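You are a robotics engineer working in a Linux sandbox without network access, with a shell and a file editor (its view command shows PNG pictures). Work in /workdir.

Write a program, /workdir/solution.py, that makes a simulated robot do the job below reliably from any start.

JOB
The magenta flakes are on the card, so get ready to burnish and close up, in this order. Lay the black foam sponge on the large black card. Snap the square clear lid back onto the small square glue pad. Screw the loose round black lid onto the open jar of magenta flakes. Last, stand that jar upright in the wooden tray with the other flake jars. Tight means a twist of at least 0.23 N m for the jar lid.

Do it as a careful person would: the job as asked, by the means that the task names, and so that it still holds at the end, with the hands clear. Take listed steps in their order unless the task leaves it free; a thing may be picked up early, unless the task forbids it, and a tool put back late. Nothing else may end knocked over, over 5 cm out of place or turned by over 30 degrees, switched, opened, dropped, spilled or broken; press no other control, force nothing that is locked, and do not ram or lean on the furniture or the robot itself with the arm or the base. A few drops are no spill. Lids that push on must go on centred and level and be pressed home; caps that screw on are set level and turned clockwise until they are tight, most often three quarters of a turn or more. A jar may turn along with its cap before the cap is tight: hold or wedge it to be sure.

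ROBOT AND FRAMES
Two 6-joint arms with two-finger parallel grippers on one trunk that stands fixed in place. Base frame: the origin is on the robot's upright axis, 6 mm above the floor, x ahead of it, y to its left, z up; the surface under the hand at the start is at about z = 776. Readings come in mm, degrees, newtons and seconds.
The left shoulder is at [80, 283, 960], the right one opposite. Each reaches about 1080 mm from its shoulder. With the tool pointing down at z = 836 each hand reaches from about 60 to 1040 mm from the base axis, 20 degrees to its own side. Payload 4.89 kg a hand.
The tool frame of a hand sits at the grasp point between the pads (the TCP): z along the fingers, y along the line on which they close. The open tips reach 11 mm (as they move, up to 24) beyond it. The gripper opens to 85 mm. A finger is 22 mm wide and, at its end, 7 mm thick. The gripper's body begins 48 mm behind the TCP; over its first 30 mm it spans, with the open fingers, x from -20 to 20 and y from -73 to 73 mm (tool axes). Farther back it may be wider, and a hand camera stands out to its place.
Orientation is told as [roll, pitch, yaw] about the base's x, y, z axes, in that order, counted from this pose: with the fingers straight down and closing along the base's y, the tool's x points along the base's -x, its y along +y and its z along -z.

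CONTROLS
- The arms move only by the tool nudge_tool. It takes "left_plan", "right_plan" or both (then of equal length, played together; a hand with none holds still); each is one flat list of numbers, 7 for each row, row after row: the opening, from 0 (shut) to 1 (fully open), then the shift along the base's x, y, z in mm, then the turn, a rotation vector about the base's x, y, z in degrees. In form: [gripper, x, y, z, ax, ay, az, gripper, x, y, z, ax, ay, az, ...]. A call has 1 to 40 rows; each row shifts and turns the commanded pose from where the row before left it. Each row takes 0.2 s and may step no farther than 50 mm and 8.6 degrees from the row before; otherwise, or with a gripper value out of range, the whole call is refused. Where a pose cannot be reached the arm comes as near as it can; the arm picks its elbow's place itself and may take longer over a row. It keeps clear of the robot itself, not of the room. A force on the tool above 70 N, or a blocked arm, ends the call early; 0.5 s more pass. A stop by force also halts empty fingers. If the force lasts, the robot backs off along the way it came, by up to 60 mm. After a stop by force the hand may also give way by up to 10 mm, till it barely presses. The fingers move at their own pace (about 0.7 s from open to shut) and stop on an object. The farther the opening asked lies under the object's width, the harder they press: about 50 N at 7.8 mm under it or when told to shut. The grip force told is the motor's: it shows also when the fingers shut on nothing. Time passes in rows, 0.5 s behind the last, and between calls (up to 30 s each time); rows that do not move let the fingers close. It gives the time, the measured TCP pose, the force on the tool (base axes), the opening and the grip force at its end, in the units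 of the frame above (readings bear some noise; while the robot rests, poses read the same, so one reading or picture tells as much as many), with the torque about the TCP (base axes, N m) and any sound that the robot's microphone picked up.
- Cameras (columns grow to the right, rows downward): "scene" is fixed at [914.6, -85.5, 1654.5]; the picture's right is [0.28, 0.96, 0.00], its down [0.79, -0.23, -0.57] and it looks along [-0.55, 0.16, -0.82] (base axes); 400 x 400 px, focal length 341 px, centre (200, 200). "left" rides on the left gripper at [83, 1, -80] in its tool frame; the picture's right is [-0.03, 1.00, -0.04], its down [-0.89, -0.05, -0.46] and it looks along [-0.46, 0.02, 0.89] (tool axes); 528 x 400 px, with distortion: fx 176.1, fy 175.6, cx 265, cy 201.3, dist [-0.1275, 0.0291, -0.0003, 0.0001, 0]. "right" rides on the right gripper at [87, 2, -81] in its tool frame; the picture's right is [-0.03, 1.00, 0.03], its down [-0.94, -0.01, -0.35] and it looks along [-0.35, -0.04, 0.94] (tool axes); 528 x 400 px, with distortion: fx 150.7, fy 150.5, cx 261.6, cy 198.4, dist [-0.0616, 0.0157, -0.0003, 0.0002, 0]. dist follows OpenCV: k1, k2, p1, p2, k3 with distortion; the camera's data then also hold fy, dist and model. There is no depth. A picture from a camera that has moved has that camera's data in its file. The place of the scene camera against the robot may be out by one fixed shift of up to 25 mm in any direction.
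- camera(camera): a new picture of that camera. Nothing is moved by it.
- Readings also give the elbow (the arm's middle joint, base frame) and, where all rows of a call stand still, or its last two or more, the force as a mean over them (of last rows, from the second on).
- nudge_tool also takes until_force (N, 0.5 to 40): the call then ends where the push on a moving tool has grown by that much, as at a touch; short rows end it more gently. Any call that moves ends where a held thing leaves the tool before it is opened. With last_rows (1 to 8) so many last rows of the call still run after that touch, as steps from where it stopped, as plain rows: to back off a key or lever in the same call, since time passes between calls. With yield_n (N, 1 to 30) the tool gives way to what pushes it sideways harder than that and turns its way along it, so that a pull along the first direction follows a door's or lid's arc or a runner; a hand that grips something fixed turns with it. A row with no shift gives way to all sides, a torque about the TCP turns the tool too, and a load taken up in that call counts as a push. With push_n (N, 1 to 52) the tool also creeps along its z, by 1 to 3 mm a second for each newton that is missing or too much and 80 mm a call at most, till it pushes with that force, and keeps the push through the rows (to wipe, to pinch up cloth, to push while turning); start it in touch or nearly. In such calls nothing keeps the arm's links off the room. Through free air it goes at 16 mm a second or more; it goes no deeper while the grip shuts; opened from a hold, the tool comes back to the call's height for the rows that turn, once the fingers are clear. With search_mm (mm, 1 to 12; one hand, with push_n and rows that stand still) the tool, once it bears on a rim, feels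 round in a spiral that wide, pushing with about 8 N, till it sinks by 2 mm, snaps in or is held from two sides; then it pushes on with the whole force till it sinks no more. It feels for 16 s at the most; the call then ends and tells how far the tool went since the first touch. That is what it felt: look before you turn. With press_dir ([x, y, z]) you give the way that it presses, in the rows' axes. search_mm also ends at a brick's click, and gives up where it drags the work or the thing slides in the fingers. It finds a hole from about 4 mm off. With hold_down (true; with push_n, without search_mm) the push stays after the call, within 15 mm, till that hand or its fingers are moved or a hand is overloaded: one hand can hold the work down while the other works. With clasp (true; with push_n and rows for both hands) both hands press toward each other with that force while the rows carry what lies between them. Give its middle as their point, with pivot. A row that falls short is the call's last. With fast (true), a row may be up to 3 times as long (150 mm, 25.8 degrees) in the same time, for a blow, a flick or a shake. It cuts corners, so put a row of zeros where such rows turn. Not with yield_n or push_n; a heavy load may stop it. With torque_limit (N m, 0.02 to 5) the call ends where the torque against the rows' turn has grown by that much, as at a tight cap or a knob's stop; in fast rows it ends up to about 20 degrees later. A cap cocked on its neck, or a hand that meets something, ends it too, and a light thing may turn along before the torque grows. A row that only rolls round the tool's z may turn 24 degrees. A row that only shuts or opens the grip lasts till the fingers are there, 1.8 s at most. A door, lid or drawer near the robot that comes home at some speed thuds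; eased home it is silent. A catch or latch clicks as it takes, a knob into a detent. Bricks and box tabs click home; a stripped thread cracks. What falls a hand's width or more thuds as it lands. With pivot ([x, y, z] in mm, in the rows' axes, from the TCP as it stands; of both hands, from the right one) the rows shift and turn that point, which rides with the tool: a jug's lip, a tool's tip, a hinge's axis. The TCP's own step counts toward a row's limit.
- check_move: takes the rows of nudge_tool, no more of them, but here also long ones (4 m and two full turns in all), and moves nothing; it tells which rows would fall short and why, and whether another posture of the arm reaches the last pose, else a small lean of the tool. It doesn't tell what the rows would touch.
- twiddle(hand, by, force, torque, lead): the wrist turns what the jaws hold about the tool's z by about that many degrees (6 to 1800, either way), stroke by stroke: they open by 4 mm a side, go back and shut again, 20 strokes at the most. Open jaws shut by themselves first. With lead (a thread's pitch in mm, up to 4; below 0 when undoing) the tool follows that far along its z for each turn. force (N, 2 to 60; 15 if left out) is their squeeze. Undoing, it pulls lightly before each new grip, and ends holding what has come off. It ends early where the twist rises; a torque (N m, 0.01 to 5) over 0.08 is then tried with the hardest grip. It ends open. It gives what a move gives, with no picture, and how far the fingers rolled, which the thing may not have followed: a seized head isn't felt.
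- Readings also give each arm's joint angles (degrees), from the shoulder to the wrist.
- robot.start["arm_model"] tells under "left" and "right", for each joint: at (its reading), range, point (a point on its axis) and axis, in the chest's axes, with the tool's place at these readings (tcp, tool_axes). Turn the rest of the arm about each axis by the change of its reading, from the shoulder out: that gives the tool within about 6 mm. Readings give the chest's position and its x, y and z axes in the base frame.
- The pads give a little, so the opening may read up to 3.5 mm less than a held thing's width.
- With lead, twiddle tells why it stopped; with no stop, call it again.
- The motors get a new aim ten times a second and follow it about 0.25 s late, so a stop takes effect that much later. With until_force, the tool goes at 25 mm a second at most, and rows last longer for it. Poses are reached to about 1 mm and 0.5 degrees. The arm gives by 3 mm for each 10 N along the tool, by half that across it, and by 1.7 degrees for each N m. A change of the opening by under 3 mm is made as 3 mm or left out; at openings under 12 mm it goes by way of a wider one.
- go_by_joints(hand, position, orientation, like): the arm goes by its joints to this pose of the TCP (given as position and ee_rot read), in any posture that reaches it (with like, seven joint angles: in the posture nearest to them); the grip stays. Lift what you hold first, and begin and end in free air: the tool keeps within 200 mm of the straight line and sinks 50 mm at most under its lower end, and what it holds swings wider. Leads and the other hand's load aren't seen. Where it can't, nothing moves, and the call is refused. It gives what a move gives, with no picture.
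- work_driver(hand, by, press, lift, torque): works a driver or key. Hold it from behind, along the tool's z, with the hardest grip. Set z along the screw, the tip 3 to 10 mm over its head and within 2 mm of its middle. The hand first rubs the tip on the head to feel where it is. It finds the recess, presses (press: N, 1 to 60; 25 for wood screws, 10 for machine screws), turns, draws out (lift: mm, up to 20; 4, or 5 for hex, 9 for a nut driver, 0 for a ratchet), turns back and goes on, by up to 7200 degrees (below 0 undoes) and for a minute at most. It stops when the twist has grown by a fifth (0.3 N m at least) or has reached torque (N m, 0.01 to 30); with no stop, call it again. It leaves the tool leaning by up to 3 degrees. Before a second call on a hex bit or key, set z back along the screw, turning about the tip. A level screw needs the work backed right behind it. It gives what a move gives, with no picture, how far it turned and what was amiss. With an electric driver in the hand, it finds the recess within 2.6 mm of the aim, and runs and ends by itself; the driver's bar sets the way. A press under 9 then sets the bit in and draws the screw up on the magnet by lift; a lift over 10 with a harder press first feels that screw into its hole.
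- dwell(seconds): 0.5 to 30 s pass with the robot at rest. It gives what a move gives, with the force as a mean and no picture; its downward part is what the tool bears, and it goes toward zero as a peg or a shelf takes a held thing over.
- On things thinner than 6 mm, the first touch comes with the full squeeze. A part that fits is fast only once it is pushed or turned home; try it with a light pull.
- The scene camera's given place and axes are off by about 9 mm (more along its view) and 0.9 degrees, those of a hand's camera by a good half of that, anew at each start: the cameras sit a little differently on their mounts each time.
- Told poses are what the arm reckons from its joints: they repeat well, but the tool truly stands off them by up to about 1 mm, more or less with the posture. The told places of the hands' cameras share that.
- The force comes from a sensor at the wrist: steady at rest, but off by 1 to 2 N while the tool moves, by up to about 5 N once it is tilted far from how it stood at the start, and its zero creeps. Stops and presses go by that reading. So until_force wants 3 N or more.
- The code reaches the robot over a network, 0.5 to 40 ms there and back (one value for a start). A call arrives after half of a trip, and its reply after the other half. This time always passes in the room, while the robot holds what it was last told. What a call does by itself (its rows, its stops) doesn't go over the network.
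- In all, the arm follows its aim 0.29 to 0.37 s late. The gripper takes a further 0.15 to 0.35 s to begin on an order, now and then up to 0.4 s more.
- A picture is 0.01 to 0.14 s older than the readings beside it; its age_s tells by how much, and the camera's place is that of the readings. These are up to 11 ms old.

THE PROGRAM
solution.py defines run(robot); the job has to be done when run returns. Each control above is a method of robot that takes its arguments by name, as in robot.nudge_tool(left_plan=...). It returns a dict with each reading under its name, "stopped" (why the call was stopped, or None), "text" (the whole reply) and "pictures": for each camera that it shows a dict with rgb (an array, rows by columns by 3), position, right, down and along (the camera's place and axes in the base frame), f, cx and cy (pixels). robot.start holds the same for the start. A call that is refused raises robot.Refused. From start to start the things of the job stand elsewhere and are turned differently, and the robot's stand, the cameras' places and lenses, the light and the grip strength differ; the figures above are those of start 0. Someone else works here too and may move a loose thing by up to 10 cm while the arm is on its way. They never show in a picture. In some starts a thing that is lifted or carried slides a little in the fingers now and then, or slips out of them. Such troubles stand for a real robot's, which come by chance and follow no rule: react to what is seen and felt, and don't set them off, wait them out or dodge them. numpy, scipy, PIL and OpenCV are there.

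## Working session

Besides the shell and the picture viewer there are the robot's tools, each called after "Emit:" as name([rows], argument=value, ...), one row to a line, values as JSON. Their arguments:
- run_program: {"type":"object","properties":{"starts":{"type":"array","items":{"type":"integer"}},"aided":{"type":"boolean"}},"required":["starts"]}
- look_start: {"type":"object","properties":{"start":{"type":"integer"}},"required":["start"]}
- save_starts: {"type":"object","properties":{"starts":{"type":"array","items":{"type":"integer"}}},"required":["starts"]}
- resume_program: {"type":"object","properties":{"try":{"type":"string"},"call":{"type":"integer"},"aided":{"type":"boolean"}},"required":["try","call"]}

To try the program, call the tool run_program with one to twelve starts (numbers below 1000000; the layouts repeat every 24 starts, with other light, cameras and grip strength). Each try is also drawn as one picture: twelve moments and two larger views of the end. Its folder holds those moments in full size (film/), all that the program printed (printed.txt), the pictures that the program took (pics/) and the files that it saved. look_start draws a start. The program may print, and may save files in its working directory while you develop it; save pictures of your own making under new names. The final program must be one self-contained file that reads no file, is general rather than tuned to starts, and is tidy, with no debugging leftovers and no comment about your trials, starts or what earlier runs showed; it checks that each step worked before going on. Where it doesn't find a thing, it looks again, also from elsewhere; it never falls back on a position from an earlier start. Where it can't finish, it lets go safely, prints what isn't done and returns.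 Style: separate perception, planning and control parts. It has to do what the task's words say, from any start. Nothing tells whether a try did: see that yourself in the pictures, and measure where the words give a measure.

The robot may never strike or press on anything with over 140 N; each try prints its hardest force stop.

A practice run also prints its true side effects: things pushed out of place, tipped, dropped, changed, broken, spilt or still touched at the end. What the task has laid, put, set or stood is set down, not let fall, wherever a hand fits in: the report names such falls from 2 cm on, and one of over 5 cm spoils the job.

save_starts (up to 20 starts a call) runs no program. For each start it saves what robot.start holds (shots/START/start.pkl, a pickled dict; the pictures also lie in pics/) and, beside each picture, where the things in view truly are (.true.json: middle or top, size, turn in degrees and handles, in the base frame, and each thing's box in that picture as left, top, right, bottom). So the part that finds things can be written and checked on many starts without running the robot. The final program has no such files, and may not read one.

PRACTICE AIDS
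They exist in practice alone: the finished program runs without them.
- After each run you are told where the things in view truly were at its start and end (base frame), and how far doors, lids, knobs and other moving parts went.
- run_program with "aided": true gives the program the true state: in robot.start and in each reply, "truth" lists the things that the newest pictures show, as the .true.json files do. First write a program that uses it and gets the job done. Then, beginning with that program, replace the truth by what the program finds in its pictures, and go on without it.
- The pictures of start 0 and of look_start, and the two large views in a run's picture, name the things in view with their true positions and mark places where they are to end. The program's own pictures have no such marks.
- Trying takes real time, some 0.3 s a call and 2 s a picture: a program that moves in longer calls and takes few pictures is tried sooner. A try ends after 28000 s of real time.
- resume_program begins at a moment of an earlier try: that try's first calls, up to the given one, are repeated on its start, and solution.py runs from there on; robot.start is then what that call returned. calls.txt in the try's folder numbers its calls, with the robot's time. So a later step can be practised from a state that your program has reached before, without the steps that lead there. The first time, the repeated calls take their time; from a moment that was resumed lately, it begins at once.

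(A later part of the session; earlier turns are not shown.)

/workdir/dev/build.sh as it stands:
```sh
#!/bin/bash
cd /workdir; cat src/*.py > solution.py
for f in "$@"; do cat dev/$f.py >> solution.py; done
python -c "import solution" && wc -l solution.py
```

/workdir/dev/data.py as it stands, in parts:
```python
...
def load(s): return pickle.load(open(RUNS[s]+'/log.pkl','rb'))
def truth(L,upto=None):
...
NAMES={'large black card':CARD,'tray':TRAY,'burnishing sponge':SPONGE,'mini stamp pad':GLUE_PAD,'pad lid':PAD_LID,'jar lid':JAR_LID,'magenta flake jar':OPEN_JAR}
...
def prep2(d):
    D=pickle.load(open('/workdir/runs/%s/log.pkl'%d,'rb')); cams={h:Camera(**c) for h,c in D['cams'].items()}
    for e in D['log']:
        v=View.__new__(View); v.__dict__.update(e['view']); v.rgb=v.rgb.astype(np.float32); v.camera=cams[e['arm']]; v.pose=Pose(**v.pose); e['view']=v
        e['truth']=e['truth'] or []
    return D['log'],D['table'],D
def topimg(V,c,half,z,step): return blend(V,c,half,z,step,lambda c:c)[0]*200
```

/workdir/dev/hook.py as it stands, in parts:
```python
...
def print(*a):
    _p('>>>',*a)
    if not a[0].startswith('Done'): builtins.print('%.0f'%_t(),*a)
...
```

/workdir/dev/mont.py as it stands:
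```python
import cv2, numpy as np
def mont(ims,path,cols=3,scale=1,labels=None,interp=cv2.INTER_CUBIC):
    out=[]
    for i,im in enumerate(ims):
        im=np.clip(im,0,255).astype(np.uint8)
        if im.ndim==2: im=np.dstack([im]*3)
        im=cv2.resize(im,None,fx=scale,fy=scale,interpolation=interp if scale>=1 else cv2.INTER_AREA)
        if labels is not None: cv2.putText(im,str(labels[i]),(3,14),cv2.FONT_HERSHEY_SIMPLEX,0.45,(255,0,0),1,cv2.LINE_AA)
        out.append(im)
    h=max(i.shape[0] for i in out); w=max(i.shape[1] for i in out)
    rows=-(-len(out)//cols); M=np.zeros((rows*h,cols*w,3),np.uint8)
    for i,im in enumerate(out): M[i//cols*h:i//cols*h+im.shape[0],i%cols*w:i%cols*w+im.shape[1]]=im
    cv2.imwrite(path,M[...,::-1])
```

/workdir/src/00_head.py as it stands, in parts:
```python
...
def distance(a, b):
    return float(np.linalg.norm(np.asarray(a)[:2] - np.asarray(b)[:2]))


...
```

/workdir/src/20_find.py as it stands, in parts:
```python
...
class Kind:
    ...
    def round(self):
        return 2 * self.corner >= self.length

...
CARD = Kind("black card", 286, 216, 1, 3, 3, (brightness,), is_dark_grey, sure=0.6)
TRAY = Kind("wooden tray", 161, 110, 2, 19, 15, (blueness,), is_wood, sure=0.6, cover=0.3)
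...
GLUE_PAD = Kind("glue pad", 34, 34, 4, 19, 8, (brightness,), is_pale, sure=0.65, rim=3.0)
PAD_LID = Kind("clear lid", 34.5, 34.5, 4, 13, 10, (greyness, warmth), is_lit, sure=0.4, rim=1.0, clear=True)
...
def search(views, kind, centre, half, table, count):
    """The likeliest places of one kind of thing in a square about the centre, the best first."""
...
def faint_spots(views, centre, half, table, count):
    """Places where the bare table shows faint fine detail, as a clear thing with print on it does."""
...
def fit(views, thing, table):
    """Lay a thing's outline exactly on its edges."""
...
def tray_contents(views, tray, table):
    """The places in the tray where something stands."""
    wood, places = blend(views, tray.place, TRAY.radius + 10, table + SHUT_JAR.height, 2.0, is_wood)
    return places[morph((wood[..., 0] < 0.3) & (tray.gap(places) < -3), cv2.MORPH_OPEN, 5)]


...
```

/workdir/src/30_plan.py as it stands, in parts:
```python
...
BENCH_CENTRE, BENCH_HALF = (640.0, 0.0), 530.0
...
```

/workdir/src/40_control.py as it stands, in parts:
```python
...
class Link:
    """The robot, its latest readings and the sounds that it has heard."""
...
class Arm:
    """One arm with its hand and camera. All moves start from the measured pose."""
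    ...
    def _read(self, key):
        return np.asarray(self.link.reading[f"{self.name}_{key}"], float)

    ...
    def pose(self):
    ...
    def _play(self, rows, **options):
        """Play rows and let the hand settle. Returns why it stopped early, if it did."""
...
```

```bash
cd /workdir && for s in 3 4 15; do echo == $s; awk '/Done: snap/{f=1} f' runs/018_start$s/debug.txt | grep -vE "search|touch" | awk '/Trouble/{n++} n<'$([ $s = 3 ] && echo 2 || echo 1) | sed -E 's/\{[^}]*\}//; s/stopped in row//; s/ +/ /g' | cut -c1-190 | tail -$([ $s = 3 ] && echo 21 || echo 11); done
```

```text
== 3
 366.4 locate left black lid -> [<black lid [377. -62.7] y4.6 s0.988 q0.97>,V2] TRUE [377.0, -63.0, 788.0] y-93.0 t0 [783.0, 794.0]
 378.8 play left 33 23 | P([376.3 -63.4 802.2] -40.5 [-0.1 -0.2]) F[ 0.3 -0.2 1.1] tw-0.01 w55.9 sq0.2 
 382.5 take left black lid 781.97 -> None | P([377. -62.5 806.9] -40.5 [-0.2 0.1]) F[ 0.6 0. -0.1] tw-0.01 w41.5 sq59.1 TRUE [377.0, -63.0, 788.0] y-93.0 t0 [783.0, 794.0]
 384.0 play left 2 | P([377.1 -62.5 845.9] -40.5 [-0.1 -0. ]) F[ 0.3 -0.1 -0.1] tw-0.02 w41.5 sq58.9 TRUE [377.0, -63.0, 827.0] y-93.0 t0 [822.0, 833.0]
 385.3 play left 1 | P([379.2 -49.3 845.9] -42.0 [-0.1 -0. ]) F[ 0.1 -0.7 0.1] tw-0.01 w41.5 sq59.5 TRUE [379.0, -50.0, 827.0] y-94.0 t0 [822.0, 833.0]
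 386.6 play left 1 | P([378. -48.9 845.6] -42.0 [-0.1 -0. ]) F[-0.1 -0.9 0.3] tw-0.01 w41.5 sq58.8 TRUE [378.0, -49.0, 827.0] y-94.0 t0 [822.0, 833.0]
 386.6 is_in_place V1 <open jar [318. 5.6] y4.7 s0.965 q0.97> 781.98 -> True 
 390.6 play left 14 | P([317.9 5.7 845.7] 67.6 [-0.4 0.2]) F[ 0.4 -0.3 0.6] tw-0.02 w41.3 sq56.2 TRUE [318.0, 5.0, 833.0] y12.0 t0 [827.0, 839.0]
 391.9 play left 1 | P([317.9 5.6 845.7] 68.1 [0.1 0.1]) F[ 0.7 -0.6 -0.1] tw-0.01 w41.3 sq57.2 TRUE [318.0, 5.0, 833.0] y13.0 t1 [827.0, 839.0]
 395.4 play left 24 15 | P([317.6 5.7 821.1] 68.1 [0. 0.1]) F[ 0.2 -0.6 1.1] tw-0.01 w41.3 sq56.7 TRUE [317.0, 5.0, 808.0] y13.0 t1 [803.0, 814.0]
 395.4 lower_load left -> 14.19 
 395.4 >>> Trouble while trying to screw the black lid onto the jar: the lid did not settle on the jar's neck.
 396.9 play left 2 | P([317.7 6.2 846.4] 68.1 [0.1 0.1]) F[ 0. -0.7 -0.5] tw-0.02 w41.3 sq57.1 TRUE [318.0, 6.0, 833.0] y13.0 t1 [827.0, 839.0]
 400.9 play left 14 | P([386.8 31.3 845.6] -40.5 [-0.1 0.2]) F[-0.1 -0.2 0. ] tw0.00 w41.3 sq56.8 TRUE [387.0, 31.0, 833.0] y-96.0 t1 [827.0, 839.0]
 402.1 play left 1 | P([385.9 30.7 846.3] -40.5 [-0.2 -0.2]) F[-0.1 -0.1 0.1] tw-0.01 w41.3 sq57.3 TRUE [386.0, 31.0, 833.0] y-96.0 t1 [827.0, 839.0]
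 405.6 play left 24 15 | P([385.8 30.6 821.3] -40.5 [-0.2 -0.2]) F[0.2 0. 1. ] tw-0.01 w41.3 sq57.0 TRUE [386.0, 30.0, 808.0] y-96.0 t1 [802.0, 814.0]
 405.6 lower_load left -> 14.39 
 434.1 candidates V3 open jar [318. 5.6] 170 -> [<open jar [371. -56.4] y0.0 s1.000 q0.85>] 
 442.9 locate left open jar -> [<open jar [377.3 -60.6] y7.8 s0.805 q0.83>,V2] TRUE [386.0, 30.0, 796.0] y175.0 t0 [783.0, 810.0]
 451.2 locate left black lid -> [<black lid [386.4 30.3] y-0.0 s1.153 q0.87>,V2] TRUE [386.0, 30.0, 808.0] y-96.0 t0 [803.0, 814.0]
 463.4 play left 33 23 | P([386.2 30. 800.7] -30.0 [0. 0.1]) F[-0.6 -0.5 0.7] tw-0.02 w62.4 sq0.5 
== 4
 254.0 locate left open jar -> [<open jar [456. -24.3] y2.1 s0.997 q0.97>,V2] TRUE [455.0, -24.0, 802.0] y101.0 t0 [789.0, 816.0]
 262.1 locate left black lid -> [<black lid [383.7 -17.8] y5.8 s1.000 q0.97>,V2] TRUE [383.0, -18.0, 794.0] y-89.0 t0 [789.0, 800.0]
 274.1 play left 33 23 | P([384.1 -17.5 809.3] -39.4 [ 0.4 -0. ]) F[-0.3 0. 1.2] tw-0.01 w56.4 sq0.0 
 278.8 take left black lid 789.03 -> None | P([384.6 -18.2 814.4] -39.4 [-0.2 0.3]) F[-0.6 -0.2 0. ] tw-0.04 w42.0 sq35.4 TRUE [383.0, -17.0, 795.0] y-89.0 t0 [789.0, 800.0]
 280.2 play left 2 | P([384.3 -18.2 853. ] -39.4 [-0.2 0.3]) F[ 0. 0.1 -0.1] tw-0.02 w42.0 sq35.5 TRUE [383.0, -17.0, 833.0] y-89.0 t0 [828.0, 839.0]
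 282.8 play left 8 | P([527.9 -71.6 853.1] -35.0 [-0.1 0.1]) F[-1. -0.1 -0.4] tw-0.03 w42.0 sq35.8 TRUE [527.0, -71.0, 833.0] y-84.0 t0 [827.0, 839.0]
 282.8 is_in_place V1 <open jar [456. -24.3] y2.1 s0.997 q0.97> 788.74 -> True 
 286.6 play left 14 | P([456.7 -24.5 852.8] 74.8 [0.1 0.2]) F[-0.2 0.5 -0.1] tw-0.05 w42.0 sq35.5 TRUE [456.0, -25.0, 833.0] y26.0 t1 [827.0, 839.0]
 287.9 play left 1 | P([456.4 -23.3 853. ] 74.7 [0.1 0.2]) F[-0.3 0.3 -0.2] tw-0.05 w42.0 sq35.4 TRUE [456.0, -25.0, 833.0] y26.0 t1 [827.0, 839.0]
 290.0 play left 24 8 ( | P([456.5 -23.6 841.1] 74.7 [0.1 0.2]) F[-0.4 0.1 0.5] tw-0.01 w42.0 sq35.6 TRUE [456.0, -25.0, 821.0] y26.0 t1 [815.0, 827.0]
 290.0 lower_load left -> 26.99 
== 15
 261.7 locate left black lid -> [<black lid [363.9 5.6] y6.5 s1.005 q0.96>,V2] TRUE [364.0, 6.0, 785.0] y-93.0 t0 [780.0, 791.0]
 274.2 play left 33 23 | P([363.7 5.5 799.5] -38.8 [ 0.1 -0.1]) F[0.3 0.2 0.7] tw0.04 w56.0 sq0.1 
 279.1 take left black lid 779.28 -> None | P([364.6 5.7 804.6] -38.5 [ 0.1 -0.1]) F[ 0.1 0.6 -0.2] tw0.01 w41.6 sq73.9 TRUE [364.0, 6.0, 785.0] y-93.0 t0 [780.0, 791.0]
 280.6 play left 2 | P([364.6 5.8 843.7] -38.5 [ 0.1 -0.1]) F[ 0.1 0.2 -0.3] tw-0.01 w41.6 sq73.0 TRUE [364.0, 6.0, 824.0] y-93.0 t0 [819.0, 830.0]
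 283.6 play left 10 | P([315.9 186.6 843.6] -19.6 [ 0.1 -0. ]) F[ 0.3 -0.3 0.3] tw0.02 w41.6 sq72.6 TRUE [315.0, 187.0, 826.0] y-75.0 t0 [821.0, 832.0]
 284.9 play left 1 | P([316.7 186.4 843.6] -19.6 [ 0.1 -0. ]) F[ 0. -0.5 0.1] tw0.02 w41.6 sq73.0 TRUE [316.0, 187.0, 826.0] y-75.0 t0 [821.0, 832.0]
 284.9 is_in_place V1 <open jar [243.9 213.1] y3.0 s0.979 q0.95> 779.55 -> True 
 288.8 play left 14 | P([243.8 213.6 843.8] 90.7 [ 0.1 -0.4]) F[ 0.5 -0.2 0.2] tw-0.00 w41.6 sq72.5 TRUE [244.0, 213.0, 827.0] y35.0 t0 [821.0, 832.0]
 290.1 play left 1 | P([243.7 212.5 843.9] 90.7 [-0.4 0.2]) F[0.2 0.2 0. ] tw-0.01 w41.6 sq72.1 TRUE [244.0, 212.0, 827.0] y35.0 t1 [821.0, 832.0]
 292.5 play left 24 10 | P([243.8 213. 829.6] 90.7 [-0.4 0.2]) F[ 0. -0.2 0.6] tw0.02 w41.6 sq72.6 TRUE [244.0, 212.0, 812.0] y35.0 t1 [807.0, 818.0]
 292.5 lower_load left -> 24.73 
```

```bash
cd /workdir && grep -E " 290\.0 s" runs/018_start4/calls.txt; grep -E " 292\.5 s" runs/018_start15/calls.txt; cat > dev/exp1.py <<'E'

np.set_printoptions(precision=1, suppress=True, linewidth=200)
def run(robot):
    L=Link(robot); a=Arm(L,'left'); a.asked_opening=0
    def st(tag):
        T=[t for t in L.reading.get('truth',[]) if 'centre' in t and distance(t['centre'],a.pose.position)<30]
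        print(tag,'%.1f'%L.reading['time'],a.pose.position,a._read('contact_force'),L.reading['stopped'],L.reading.get('heard',''),[(t['name'][-3:],t['centre'],t['tilt']) for t in T])
    for i in range(2):
        st('start'); a._play([],push_n=10,search_mm=4); st('search')
        print([l for l in L.reading['text'].split('\n') if not l.startswith(('left_','right_','chest','time'))])
E
dev/build.sh exp1
```

```text
172 290.0 s nudge_tool
170 292.5 s nudge_tool
1349 solution.py
```

Emit:
resume_program(try="018_start4", call=172, aided=true)

```text
start 4: the program ran to its end; ended at 325 s after 2 calls; force stops 0; side effects: magenta jar/cap is still touched; picture: runs/019_start4/film.png
truly, at the start (base frame, mm): burnishing sponge middle [759.0, 296.0, 805.0]; large black card middle [628.0, 0.0, 792.0], its own corners [[505.0, 131.0, 792.0], [536.0, -153.0, 792.0], [751.0, -130.0, 792.0], [720.0, 154.0, 792.0]], 100% lying open; mini stamp pad middle [360.0, 34.0, 796.0], turned 179.0 degrees; magenta flake jar middle [455.0, -24.0, 802.0], turned 101.0 degrees; wooden jar tray top [337.0, 225.0, 793.0], turned -110.0 degrees; ring stamp middle [604.0, 362.0, 813.0], turned -93.0 degrees; soft mop brush middle [514.0, 415.0, 797.0], turned -6.0 degrees; glue pen middle [598.0, -254.0, 797.0], turned -93.0 degrees; jar lid middle [381.0, 264.0, 816.0], turned -152.0 degrees; pen cap middle [646.0, -258.0, 798.0], turned -93.0 degrees; heart stamp middle [620.0, 419.0, 813.0], turned -101.0 degrees; gold flake jar middle [381.0, 264.0, 806.0], turned -152.0 degrees; jar lid middle [363.0, 215.0, 816.0], turned -127.0 degrees; silver flake jar middle [363.0, 215.0, 806.0], turned -127.0 degrees; jar lid middle [330.0, 283.0, 816.0],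 turned -77.0 degrees; green flake jar middle [330.0, 283.0, 806.0], turned -77.0 degrees
truly, at the end (base frame, mm): burnishing sponge middle [630.0, 2.0, 805.0]; large black card middle [628.0, 0.0, 792.0], its own corners [[505.0, 131.0, 792.0], [536.0, -153.0, 792.0], [751.0, -130.0, 792.0], [720.0, 154.0, 792.0]], 100% lying open; mini stamp pad middle [360.0, 34.0, 796.0], turned 179.0 degrees; magenta flake jar middle [453.0, -24.0, 803.0], turned 99.0 degrees; wooden jar tray top [337.0, 225.0, 793.0], turned -110.0 degrees; jar lid middle [453.0, -24.0, 815.0], turned 25.0 degrees; pad lid middle [360.0, 34.0, 801.0], turned -91.0 degrees; paper sheet middle [647.0, 31.0, 791.0], its own corners [[523.0, 157.0, 791.0], [557.0, -121.0, 791.0], [772.0, -94.0, 791.0], [738.0, 183.0, 791.0]], 100% lying open; paper sheet middle [656.0, 31.0, 792.0], its own corners [[532.0, 156.0, 791.0], [566.0, -121.0, 791.0], [781.0, -94.0, 794.0], [747.0, 183.0, 792.0]], 100% lying open; jar lid middle [363.0, 215.0, 816.0], turned -127.0 degrees; silver flake jar middle [363.0, 215.0, 806.0], turned -127.0 degrees; card blank middle [611.0, -557.0, 789.0], its own corners [[534.0, -511.0, 789.0], [542.0, -615.0, 789.0], [689.0, -604.0, 789.0], [681.0, -499.0, 789.0]], 100% lying open; glue pen middle [598.0, -254.0, 797.0], turned -93.0 degrees; wooden jar tray middle [337.0, 225.0, 798.0], turned -110.0 degrees; jar lid middle [381.0, 264.0, 816.0], turned -152.0 degrees; pen cap middle [646.0, -258.0, 798.0], turned -93.0 degrees
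truly, parts that move: window box lid turns from 0 (shut) to 170 (open) degrees: -0 at the start, -0 to -0 on the way, -0 at the end; box flap turns from 0 (shut) to 150 (open) degrees: 88 at the start, 88 to 88 on the way, 88 at the end; box dust tab turns from 95 (shut) to 0 (open) degrees: 0 at the start, 0 to 0 on the way, 0 at the end
start 290.0 [456.4 -23.6 840.9] [-0.4  0.1  0.5] stopped in row 8 (left hand): the force on the tool changed by as much as was asked; the commanded pose now lies on the row's line, as far along as the tool got  [('jar', [455.0, -24.0, 802.0], 0), ('lid', [456.0, -25.0, 821.0], 1)]
search 307.6 [455.2 -23.6 834.5] [-0.2 -2.5  8.3] None  [('jar', [455.0, -25.0, 802.0], 0), ('lid', [455.0, -25.0, 815.0], 0)]
["left joints allow a turn about the tool's z of: [280.0, -60.0]", 'the left tool went since the first touch: [-1.2, 0.0, -0.1]']
start 307.6 [455.2 -23.6 834.5] [-0.2 -2.5  8.3] None  [('jar', [455.0, -25.0, 802.0], 0), ('lid', [455.0, -25.0, 815.0], 0)]
search 324.5 [453.8 -22.9 834.2] [ 0.4 -2.   8.1] None  [('jar', [453.0, -24.0, 803.0], 0), ('lid', [453.0, -24.0, 815.0], 0)]
["left joints allow a turn about the tool's z of: [280.0, -60.0]", 'the left tool went since the first touch: [-1.4, 0.4, 0.0]']
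```

Emit:
resume_program(try="018_start15", call=170, aided=true)

```text
start 15: the program ran to its end; ended at 315 s after 2 calls; force stops 0; side effects: magenta jar/cap is still touched; picture: runs/020_start15/film.png
truly, at the start (base frame, mm): burnishing sponge middle [762.0, 290.0, 796.0]; large black card middle [610.0, 5.0, 783.0], its own corners [[497.0, 145.0, 783.0], [506.0, -141.0, 782.0], [722.0, -134.0, 783.0], [713.0, 152.0, 783.0]], 100% lying open; mini stamp pad middle [371.0, -298.0, 787.0], turned -67.0 degrees; magenta flake jar middle [244.0, 213.0, 793.0], turned 140.0 degrees; wooden jar tray top [338.0, 361.0, 784.0], turned 164.0 degrees; glue pen middle [561.0, -246.0, 788.0], turned -98.0 degrees; pen cap middle [608.0, -253.0, 788.0], turned -98.0 degrees; ring stamp middle [583.0, 437.0, 804.0], turned -29.0 degrees; soft mop brush middle [529.0, 428.0, 788.0], turned -172.0 degrees; jar lid middle [395.0, 373.0, 807.0], turned -163.0 degrees; heart stamp middle [635.0, 482.0, 804.0], turned -159.0 degrees; jar lid middle [381.0, 321.0, 807.0], turned 122.0 degrees; paper sheet middle [631.0, 35.0, 782.0], its own corners [[517.0, 169.0, 782.0], [530.0, -110.0, 782.0], [746.0, -100.0, 782.0], [733.0, 179.0, 782.0]], 100% lying open; paper sheet middle [640.0, 34.0, 782.0], its own corners [[526.0, 168.0, 782.0], [539.0, -111.0, 782.0], [755.0, -100.0, 785.0], [742.0, 178.0, 782.0]], 100% lying open; star stamp middle [722.0, 405.0, 804.0], turned -95.0 degrees; jar lid middle [652.0, 542.0, 803.0], turned -131.0 degrees
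truly, at the end (base frame, mm): burnishing sponge middle [611.0, 2.0, 796.0]; large black card middle [610.0, 5.0, 783.0], its own corners [[497.0, 145.0, 783.0], [506.0, -141.0, 782.0], [722.0, -134.0, 783.0], [713.0, 152.0, 783.0]], 100% lying open; mini stamp pad middle [370.0, -298.0, 787.0], turned -67.0 degrees; magenta flake jar middle [244.0, 212.0, 793.0], turned 143.0 degrees; wooden jar tray top [338.0, 361.0, 784.0], turned 164.0 degrees; jar lid middle [244.0, 212.0, 805.0], turned 35.0 degrees; jar lid middle [331.0, 335.0, 807.0], turned 147.0 degrees; silver flake jar middle [331.0, 335.0, 797.0], turned 147.0 degrees; jar lid middle [381.0, 321.0, 807.0], turned 122.0 degrees; wooden jar tray middle [338.0, 361.0, 789.0], turned 164.0 degrees; jar lid middle [395.0, 373.0, 807.0], turned -163.0 degrees; card blank middle [551.0, -549.0, 780.0], its own corners [[477.0, -497.0, 780.0], [477.0, -602.0, 780.0], [625.0, -602.0, 780.0], [625.0, -497.0, 780.0]], 100% lying open; pad lid middle [370.0, -298.0, 792.0], turned -67.0 degrees; card blank middle [550.0, -679.0, 780.0], its own corners [[483.0, -618.0, 780.0], [470.0, -723.0, 780.0], [617.0, -740.0, 780.0], [629.0, -636.0, 780.0]], 100% lying open; glue pen middle [561.0, -246.0, 788.0], turned -98.0 degrees; soft mop brush middle [529.0, 428.0, 788.0], turned -172.0 degrees
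truly, parts that move: window box lid turns from 0 (shut) to 170 (open) degrees: -0 at the start, -0 to -0 on the way, -0 at the end; box flap turns from 0 (shut) to 150 (open) degrees: 88 at the start, 88 to 88 on the way, 88 at the end; box dust tab turns from 95 (shut) to 0 (open) degrees: 0 at the start, 0 to 0 on the way, 0 at the end; heat tool switch slides from 0 (shut) to 14 (open) mm: 0 at the start, 0 to 0 on the way, 0 at the end
start 292.5 [243.8 212.8 829.6] [ 0.  -0.2  0.6] stopped in row 10 (left hand): the force on the tool changed by as much as was asked; the commanded pose now lies on the row's line, as far along as the tool got  [('jar', [244.0, 213.0, 793.0], 0), ('lid', [244.0, 212.0, 812.0], 1)]
search 297.5 [244.3 213.1 822.6] [ 0.6 -0.5  1.1] stopped in row 2 (left hand): it sank and bears again, or is held from two sides; the commanded pose is now the measured one  [('jar', [244.0, 212.0, 793.0], 0), ('lid', [244.0, 212.0, 805.0], 0)]
["left joints allow a turn about the tool's z of: [280.0, -60.0]", 'the left tool went since the first touch: [0.2, 0.5, -7.0]', 'stopped in row 2 (left hand): it sank and bears again, or is held from two sides; the commanded pose is now the measured one']
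start 297.5 [244.3 213.1 822.6] [ 0.6 -0.5  1.1] stopped in row 2 (left hand): it sank and bears again, or is held from two sides; the commanded pose is now the measured one  [('jar', [244.0, 212.0, 793.0], 0), ('lid', [244.0, 212.0, 805.0], 0)]
search 314.8 [244.1 212.4 822.4] [0.1 1.4 4.6] None  [('jar', [244.0, 212.0, 793.0], 0), ('lid', [244.0, 212.0, 805.0], 0)]
["left joints allow a turn about the tool's z of: [280.0, -60.0]", 'the left tool went since the first touch: [-0.1, -0.6, 0.0]']
```

```bash
cd /workdir && awk '/Done: look/{f=1} /Done: snap/{f=0} f' runs/018_start3/debug.txt | sed -E 's/\{[^}]*\}//; s/stopped in row//; s/ F\[[^]]*\] tw[-0-9.]*//; s/ +/ /g' | cut -c1-170 | head -60
```

```text
 110.2 >>> Done: look over the bench.
 136.1 search V2 [772.8 222.8] -> [<sponge [773.2 223.2] y127.1 s1.000 q0.93>]
 136.1 locate left sponge -> [<sponge [773.5 223.1] y-57.0 s1.032 q0.93>,V2] TRUE [774.0, 223.0, 798.0] yNone tNone 
 136.1 lies_on_card V2 <sponge [773.5 223.1] y-57.0 s1.032 q0.93> 781.98 -> False 
 147.0 play left 36 17 | P([774.4 223. 825. ] -57.0 [0.2 0.2]) w33.6 sq0.4 
 147.0 touch left P([773.5 223.1 0. ] -57.0 [-0. -0.]) 45 -> 19.14 
 152.1 take left sponge 785.98 -> None | P([774.2 223. 826.9] -57.0 [0.3 0.2]) w9.1 sq1.5 TRUE [774.0, 223.0, 798.0] yNone tNone 
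 153.6 play left 2 | P([774.2 223.1 861.8] -57.0 [0.3 0.2]) w9.1 sq2.2 TRUE [774.0, 223.0, 833.0] yNone tNone 
 158.1 play left 17 | P([622.7 -63.9 861. ] -57.0 [0.3 0.2]) w9.1 sq2.0 TRUE [622.0, -64.0, 832.0] yNone tNone 
 159.4 play left 1 | P([623.8 -64.4 862.3] -57.0 [0.3 0.2]) w9.1 sq2.1 TRUE [623.0, -64.0, 833.0] yNone tNone 
 162.3 play left 9 | P([623.7 -65.1 827.1] -57.0 [0.3 0.2]) w9.1 sq2.0 TRUE [623.0, -65.0, 798.0] yNone tNone 
 177.6 search V2 [623.6 -65. ] -> [<sponge [621.5 -64.7] y127.1 s1.000 q0.84>]
 177.6 locate left sponge -> [<sponge [623.3 -64.8] y-57.6 s1.064 q0.84>,V2] TRUE [623.0, -65.0, 798.0] yNone tNone 
 177.6 lies_on_card V2 <sponge [623.3 -64.8] y-57.6 s1.064 q0.84> 781.98 -> True 
 177.6 >>> Done: lay the sponge on the card.
 193.7 search V2 [ 356.3 -140.7] -> [<glue pad [ 357.2 -139.8] y32.1 s1.000 q0.90>]
 193.7 locate right glue pad -> [<glue pad [ 357.1 -140.3] y30.3 s1.001 q0.90>,V2] TRUE [357.0, -140.0, 790.0] y-60.0 t0 [783.0, 798.0]
 206.9 search V2 [900. 496.] -> []
 220.2 candidates V3 clear lid [900. 496.] 170 -> [<clear lid [744. 522.] y0.0 s1.000 q0.91>,<clear lid [800. 464.] y0.0 s1.000 q0.86>] 
 228.9 search V2 [744. 522.] -> []
 237.5 search V2 [800. 464.] -> []
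 282.3 candidates V16 black card [640.00,0.00] 530.00 -> [] 
 282.3 candidates V16 clear lid [640.00,0.00] 530.00 -> [<clear lid [ 372. -304.] y0.0 s1.000 q2.10>,<clear lid [1058. 172.] y0.0 s1.000 q1.72>,<clear lid [634. 496.] y0.
 293.8 search V2 [ 372. -304.] -> [<clear lid [ 376.7 -311.3] y42.6 s1.000 q0.64>]
 293.8 locate right clear lid -> [<clear lid [ 376.9 -311.1] y43.0 s1.010 q0.64>,V2] TRUE [377.0, -311.0, 789.0] y-47.0 t0 [783.0, 795.0]
 308.6 play right 33 23 | P([ 377.2 -310.8 803.6] -47.2 [0. 0.]) w49.2 sq0.0 
 308.6 touch right P([ 376.9 -311.1 802. ] -47.0 [0. 0.]) 39.00 -> 0.07 
 313.4 take right clear lid 782.05 -> None | P([ 376.4 -310.4 808.7] -47.2 [0.2 0.4]) w35.3 sq29.5 TRUE [377.0, -311.0, 789.0] y-47.0 t0 [783.0, 795.0]
 314.9 play right 2 | P([ 376.4 -310.8 847.8] -47.2 [0.2 0.4]) w35.3 sq29.2 TRUE [377.0, -311.0, 828.0] y-47.0 t0 [822.0, 834.0]
 318.2 play right 11 | P([ 432.5 -109.9 847.6] 24.1 [0.1 0. ]) w35.3 sq29.6 TRUE [433.0, -110.0, 828.0] y24.0 t0 [821.0, 834.0]
 319.5 play right 1 | P([ 433.1 -111.9 847.5] 24.1 [0.1 0. ]) w35.3 sq29.4 TRUE [434.0, -112.0, 827.0] y24.0 t0 [821.0, 834.0]
 319.5 search V1 [ 357.1 -140.3] -> [<glue pad [ 357.5 -139.9] y32.1 s1.000 q0.88>]
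 319.5 is_in_place V1 <glue pad [ 357.1 -140.3] y30.3 s1.001 q0.90> 781.98 -> True 
 321.7 play right 5 | P([ 356.4 -140.3 847.7] 30.2 [-0.2 -0. ]) w35.3 sq29.2 TRUE [357.0, -140.0, 828.0] y30.0 t0 [821.0, 834.0]
 323.0 play right 1 | P([ 357.1 -140.7 847.8] 30.2 [ 0.2 -0.2]) w35.3 sq30.0 TRUE [358.0, -140.0, 828.0] y30.0 t1 [821.0, 834.0]
 326.9 play right 24 17 | P([ 357.5 -140. 818. ] 30.2 [ 0.2 -0.2]) w35.3 sq29.8 TRUE [358.0, -140.0, 798.0] y30.0 t1 [791.0, 804.0]
 326.9 lower_load right -> 9.37 
 337.3 play right 33 13 | P([ 357.1 -140.2 825.9] 30.4 [-0.1 0.3]) w0.0 sq50.9 
 337.3 touch right P([ 357.1 -140.3 802. ] 30.3 [0. 0.]) 39.00 -> 19.03 
 338.6 play right 1 | P([ 357.3 -140.2 824.1] 30.4 [-0.1 0.2]) w0.0 sq50.4 snap 
```

```bash
cd /workdir/dev && cat > t_moves.py <<'E'
import sys,pickle,glob,numpy as np
for d in sorted(glob.glob('/workdir/runs/%s*'%sys.argv[1])):
    L=pickle.load(open(d+'/log.pkl','rb'))['log']; last={}; out=[]
    for e in L:
        for t in e['truth'] or []:
            n=t['name']
            if n in('jar lid','paper sheet','card blank') or 'centre' not in t: continue
            c=np.array(t['centre'][:2])
            if n in last and np.linalg.norm(c-last[n][0])>2.5: out.append('%s %d-%ds %d'%(n[:14],last[n][1],e['t'],np.linalg.norm(c-last[n][0])))
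            last[n]=(c,e['t'])
    print(d[-7:],'; '.join(out))
E
python t_moves.py 018; cd ..; grep -A6 "snap *$" runs/018_start3/debug.txt | cut -c1-150; for s in 0 1 2 3 4 6 15 16; do grep -m8 "candidates V16" runs/018_start$s/debug.txt | tail -6 | sed -E 's/.*V16 [a-z]* ?([a-z]{3,}) \[640.*-> /\1/; s/<[a-z ]*\[[^]]*\] y[-0-9.]* s1.000 q([0-9.]*)>/\1/g' | tr -d '\n'; echo; done; grep -h "locate" runs/018_*/debug.txt | sed -E 's/.*<([a-z ]*) \[.* s([0-9.]*) q([0-9.]*)>.*/\1:\2 \3/' | awk -F'[:]' '{split($2,a," "); if(!($1 in n)){s0[$1]=9;q0[$1]=9} n[$1]++; if(a[1]<s0[$1])s0[$1]=a[1]; if(a[1]>s1[$1])s1[$1]=a[1]; if(a[2]<q0[$1])q0[$1]=a[2]} END{for(k in n)print k,n[k],s0[k],s1[k],q0[k]}'
```

```text
_start0 pen 16-16s 25; burnishing spo 137-170s 325; pad lid 198-220s 118; pad lid 220-256s 80; magenta flake  286-387s 184; magenta flake  404-428s 319; magenta flake  428-446s 85
_start1 pen 15-15s 26; pencil 15-15s 63; pen 15-121s 26; burnishing spo 127-158s 319; pad lid 187-208s 191; pad lid 208-246s 81; magenta flake  272-371s 90; magenta flake  371-431s 396
start15 pen 16-16s 26; pencil 16-16s 64; pen 16-128s 26; pen 128-128s 26; pencil 16-128s 64; burnishing spo 133-167s 325; pad lid 196-218s 106; pad lid 218-245s 72; magenta flake  349-446s 284; magenta flake  446-507s 403
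start16 pen 15-15s 26; pen 123-123s 26; burnishing spo 129-160s 325; pad lid 189-209s 81; pad lid 209-247s 61; magenta flake  276-374s 62; magenta flake  390-412s 199; magenta flake  412-429s 85; silver flake j 412-429s 5
_start2 burnishing spo 134-168s 322; pad lid 197-218s 117; pad lid 218-246s 74; magenta flake  283-377s 105; magenta flake  377-435s 349
_start3 pen 16-16s 26; pencil 16-16s 63; burnishing spo 136-171s 325; pen 16-258s 26; pen 258-258s 26; pencil 16-258s 63; pencil 258-258s 63; pad lid 293-319s 207; mini stamp pad 319-352s 6; pad lid 319-352s 75; magenta flake  386-415s 72
_start4 pen 15-15s 26; pen 121-121s 26; burnishing spo 127-160s 321; pad lid 194-216s 338; pad lid 216-248s 79; magenta flake  346-444s 77; magenta flake  458-479s 111; magenta flake  479-496s 85; silver flake j 479-496s 2
_start6 pen 16-16s 26; pencil 16-16s 64; burnishing spo 130-164s 324; pad lid 194-217s 293; pad lid 217-247s 77; magenta flake  282-378s 73; magenta flake  396-422s 433; magenta flake  422-440s 80
 338.6   play right 1 {'push_n': 30}  | P([ 357.3 -140.2  824.1] 30.4 [-0.1  0.2]) F[-5.7 -3.7 25.6] tw-0.01 w0.0 sq50.4 snap 
 342.2 >>> Done: snap the clear lid onto the glue pad.
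 358.0 search V2 [318.   3.] -> [<open jar [318.5   6. ] y0.0 s1.000 q0.97>]
 358.0 locate  left open jar -> [<open jar [318.    5.6] y4.7 s0.965 q0.97>,V2] TRUE [318.0, 5.0, 796.0] y-76.0 t0 [783.0, 810.0]
 366.4 search V2 [377.5 -62.5] -> [<black lid [377.5 -62.5] y0.0 s1.000 q0.97>]
 366.4 locate  left black lid -> [<black lid [377.  -62.7] y4.6 s0.988 q0.97>,V2] TRUE [377.0, -63.0, 788.0] y-93.0 t0 [783.0, 794.0]
 378.8   play left 33 {'until_force': 4.0} stopped in row 23  | P([376.3 -63.4 802.2] -40.5 [-0.1 -0.2]) F[ 0.3 -0.2  1.1] tw-0.01 w55.9 sq0.2  








wooden tray 14 0.990 1.004 0.70
glue pad 8 0.986 1.001 0.90
black lid 15 0.988 1.153 0.87
sponge 16 1.019 1.076 0.70
shut jar 7 0.982 1.002 0.96
open jar 15 0.804 0.997 0.82
clear lid 8 0.993 1.011 0.43
```

```bash
cd /workdir/dev && cat > t_b.py <<'E'
from data import *
ims=[];lab=[]
for d in sorted(glob.glob('/workdir/runs/018*')+glob.glob('/workdir/runs/012_start[578]')):
    L,z,D=prep2(d.split('/')[-1]); T=truth(L,16)
    V=[e['view'] for e in L[:16]]; out=[]
    for n,k in NAMES.items():
        if k is CARD: continue
        b=(60,-420) if k in(PAD_LID,GLUE_PAD) else (60,420)
        F=faint_spots(V,BENCH_CENTRE,BENCH_HALF,z,8) if k.clear else search(V,k,BENCH_CENTRE,BENCH_HALF,z,8)
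        F=[f for f in F if f.place[0]>215 and distance(f.place,b)<1030]
        g=[f.score for f in F if distance(f.place,T[n]['centre'])<18]; o=[f for f in F if distance(f.place,T[n]['centre'])>=18]
        out.append('%s %.2f(%.2f)'%(k.name[-4:],g[0] if g else 0,o[0].score if o else 0))
    c=T['pad lid']['centre']
    W=[e['view'] for e in L if e['arm']=='right' and 'locate' in e['by'] and distance(e['view'].position,c)<25][:2]
    F=search(W,PAD_LID,c,90,z,4)
    print(d[-7:],' '.join(out),'close',['%s%.2f'%('*'*(distance(f.place,c)<5),f.score) for f in F if distance(f.place,T['mini stamp pad']['centre'])>40][:2])
    ims.append(np.hstack([(topimg([w],c,30,z+10,.5)-140)*3 for w in W])); lab.append(d[-7:])
mont(ims,'../dbg/a.png',4,1,lab)
E
python t_b.py
```

```text
_start5 tray 0.67(0.41) onge 0.78(0.70)  pad 0.89(0.33)  lid 2.71(1.96)  lid 0.97(0.69)  jar 0.90(0.35) close ['*0.72', '0.18']
_start7 tray 0.56(0.28) onge 0.87(0.64)  pad 0.86(0.38)  lid 2.41(1.55)  lid 0.95(0.53)  jar 0.97(0.55) close ['*0.57', '0.19']
_start8 tray 0.82(0.37) onge 0.91(0.48)  pad 0.69(0.39)  lid 3.10(1.55)  lid 0.97(0.75)  jar 0.93(0.40) close ['*0.67', '0.16']
_start0 tray 0.75(0.35) onge 0.88(0.64)  pad 0.66(0.31)  lid 2.22(1.79)  lid 0.97(0.41)  jar 0.94(0.46) close ['*0.43', '0.16']
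_start1 tray 0.62(0.18) onge 0.86(0.69)  pad 0.85(0.40)  lid 2.77(1.69)  lid 0.98(0.32)  jar 0.93(0.50) close ['*0.64', '0.15']
start15 tray 0.57(0.47) onge 0.84(0.67)  pad 0.69(0.39)  lid 3.09(1.57)  lid 0.96(0.48)  jar 0.91(0.49) close ['*0.78', '0.18']
start16 tray 0.82(0.38) onge 0.87(0.70)  pad 0.93(0.24)  lid 3.16(1.55)  lid 0.95(0.44)  jar 0.87(0.52) close ['*0.76', '0.17']
_start2 tray 0.70(0.32) onge 0.89(0.61)  pad 0.72(0.40)  lid 2.85(1.53)  lid 0.97(0.68)  jar 0.94(0.60) close ['*0.75', '0.18']
_start3 tray 0.58(0.33) onge 0.77(0.00)  pad 0.75(0.39)  lid 1.94(1.62)  lid 0.97(0.35)  jar 0.85(0.44) close ['*0.64', '0.19']
_start4 tray 0.79(0.00) onge 0.86(0.63)  pad 0.68(0.25)  lid 3.15(1.58)  lid 0.97(0.56)  jar 0.92(0.30) close ['*0.66', '0.17']
_start6 tray 0.66(0.18) onge 0.74(0.58)  pad 0.66(0.33)  lid 2.79(2.16)  lid 0.97(0.32)  jar 0.93(0.36) close ['*0.65', '0.19']
```

View /workdir/dbg/a.png

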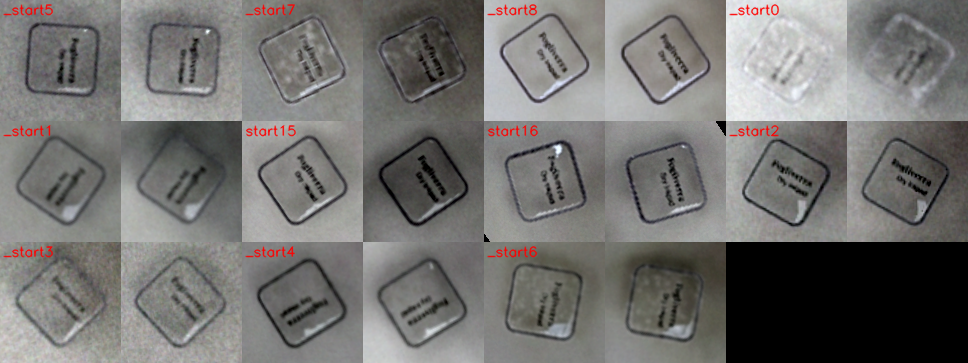

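```bash
cd /workdir && for s in 16 4 0 6; do awk '/tray_pose/{f=1} f' runs/018_start$s/debug.txt | grep -E "tray_pose|play left 2[0-9] .*until|holds_shut|bare_wood|lower_load" | sed -E 's/\{[^}]*\}//; s/stopped in row//; s/ +/ /g' | cut -c1-190; done; cd dev; cat > t_b.py <<'E'
from data import *
ims=[];lab=[]
for s in (16,4,0,6):
    L,z,D=prep2('018_start%d'%s); T=truth(L,16)
    E=[e for e in L if 'stand_jar_in_tray' in e['by']]
    for V in ([e['view'] for e in E[:2]],[e['view'] for e in E[-2:]]):
        tr=fit(V,search(V,TRAY,T['tray']['centre'],35,z,1)[0],z)
        im=topimg(V,tr.place,110,z+32,1.); C=tray_contents(V,tr,z)
        for p in C[::3]: im[tuple((p-tr.place+110).round().astype(int))]=(0,255,0)
        ims.append(im); lab.append(s)
mont(ims,'../dbg/a.png',4,1.1,lab)
E
python t_b.py
```

```text
 380.0 tray_pose <wooden tray [303.8 224.3] y85.9 s0.997 q0.83> A849 780.32 -> [P([288. 187.6 805.3] -45.5 [-0. -0.]),37.48] 
 412.6 is_bare_wood V1 [288. 187.6] 780.32 -> True 
 420.5 play left 24 21 | P([288.5 188. 827.6] -45.6 [ 0.1 -0.1]) F[0.6 0.8 1.6] tw0.00 w42.0 sq68.1 TRUE [289.0, 187.0, 798.0] y-138.0 t0 [784.0, 812.0]
 420.5 lower_load left -> 3.41 
 434.8 holds_shut_jar V2 <wooden tray [303.9 224.2] y85.9 s0.999 q0.83> 780.32 -> True 
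 450.1 tray_pose <wooden tray [338.8 223.7] y70.0 s1.004 q0.86> A566 788.74 -> [P([315.6 193. 813.7] -41.6 [-0. -0.]),39.09] 
 479.5 is_bare_wood V1 [315.6 193. ] 788.74 -> True 
 487.5 play left 24 21 | P([314.9 193. 836.9] -41.7 [0.3 0. ]) F[ 0.2 0.4 -0.1] tw-0.04 w42.0 sq35.7 TRUE [315.0, 194.0, 807.0] y85.0 t0 [793.0, 820.0]
 487.5 lower_load left -> 4.01 
 502.0 holds_shut_jar V2 <wooden tray [338.7 224. ] y69.9 s1.004 q0.87> 788.74 -> True 
 393.1 tray_pose <wooden tray [311.8 327. ] y3.6 s0.996 q0.83> A923 773.20 -> [P([272. 338.2 798.2] -21.0 [ 5. 13.1]),37.00] 
 428.3 is_bare_wood V1 [272. 338.2] 773.20 -> True 
 436.3 play left 24 21 | P([277.3 336.6 820.5] -20.9 [ 5.3 13. ]) F[ 0. -0.2 0.1] tw0.02 w41.6 sq48.8 TRUE [272.0, 339.0, 791.0] y131.0 t0 [777.0, 805.0]
 436.3 lower_load left -> 4.08 
 451.9 holds_shut_jar V2 <wooden tray [311.6 327.2] y3.6 s0.996 q0.87> 773.20 -> True 
 384.1 tray_pose <wooden tray [309.3 397.3] y37.6 s0.990 q0.70> A678 789.65 -> [P([271.1 384.6 814.7] -9.5 [ 2.8 16.8]),37.24] 
 422.4 is_bare_wood V1 [271.1 384.6] 789.65 -> True 
 430.3 play left 24 20 | P([277.6 383.4 836.3] -9.6 [ 2.5 16.6]) F[-0.1 0.9 0.9] tw0.05 w42.0 sq35.4 TRUE [271.0, 384.0, 807.0] y26.0 t0 [794.0, 821.0]
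 430.3 lower_load left -> 3.75 
 445.7 holds_shut_jar V2 <wooden tray [309.4 397.3] y37.4 s0.992 q0.78> 789.65 -> True 
```

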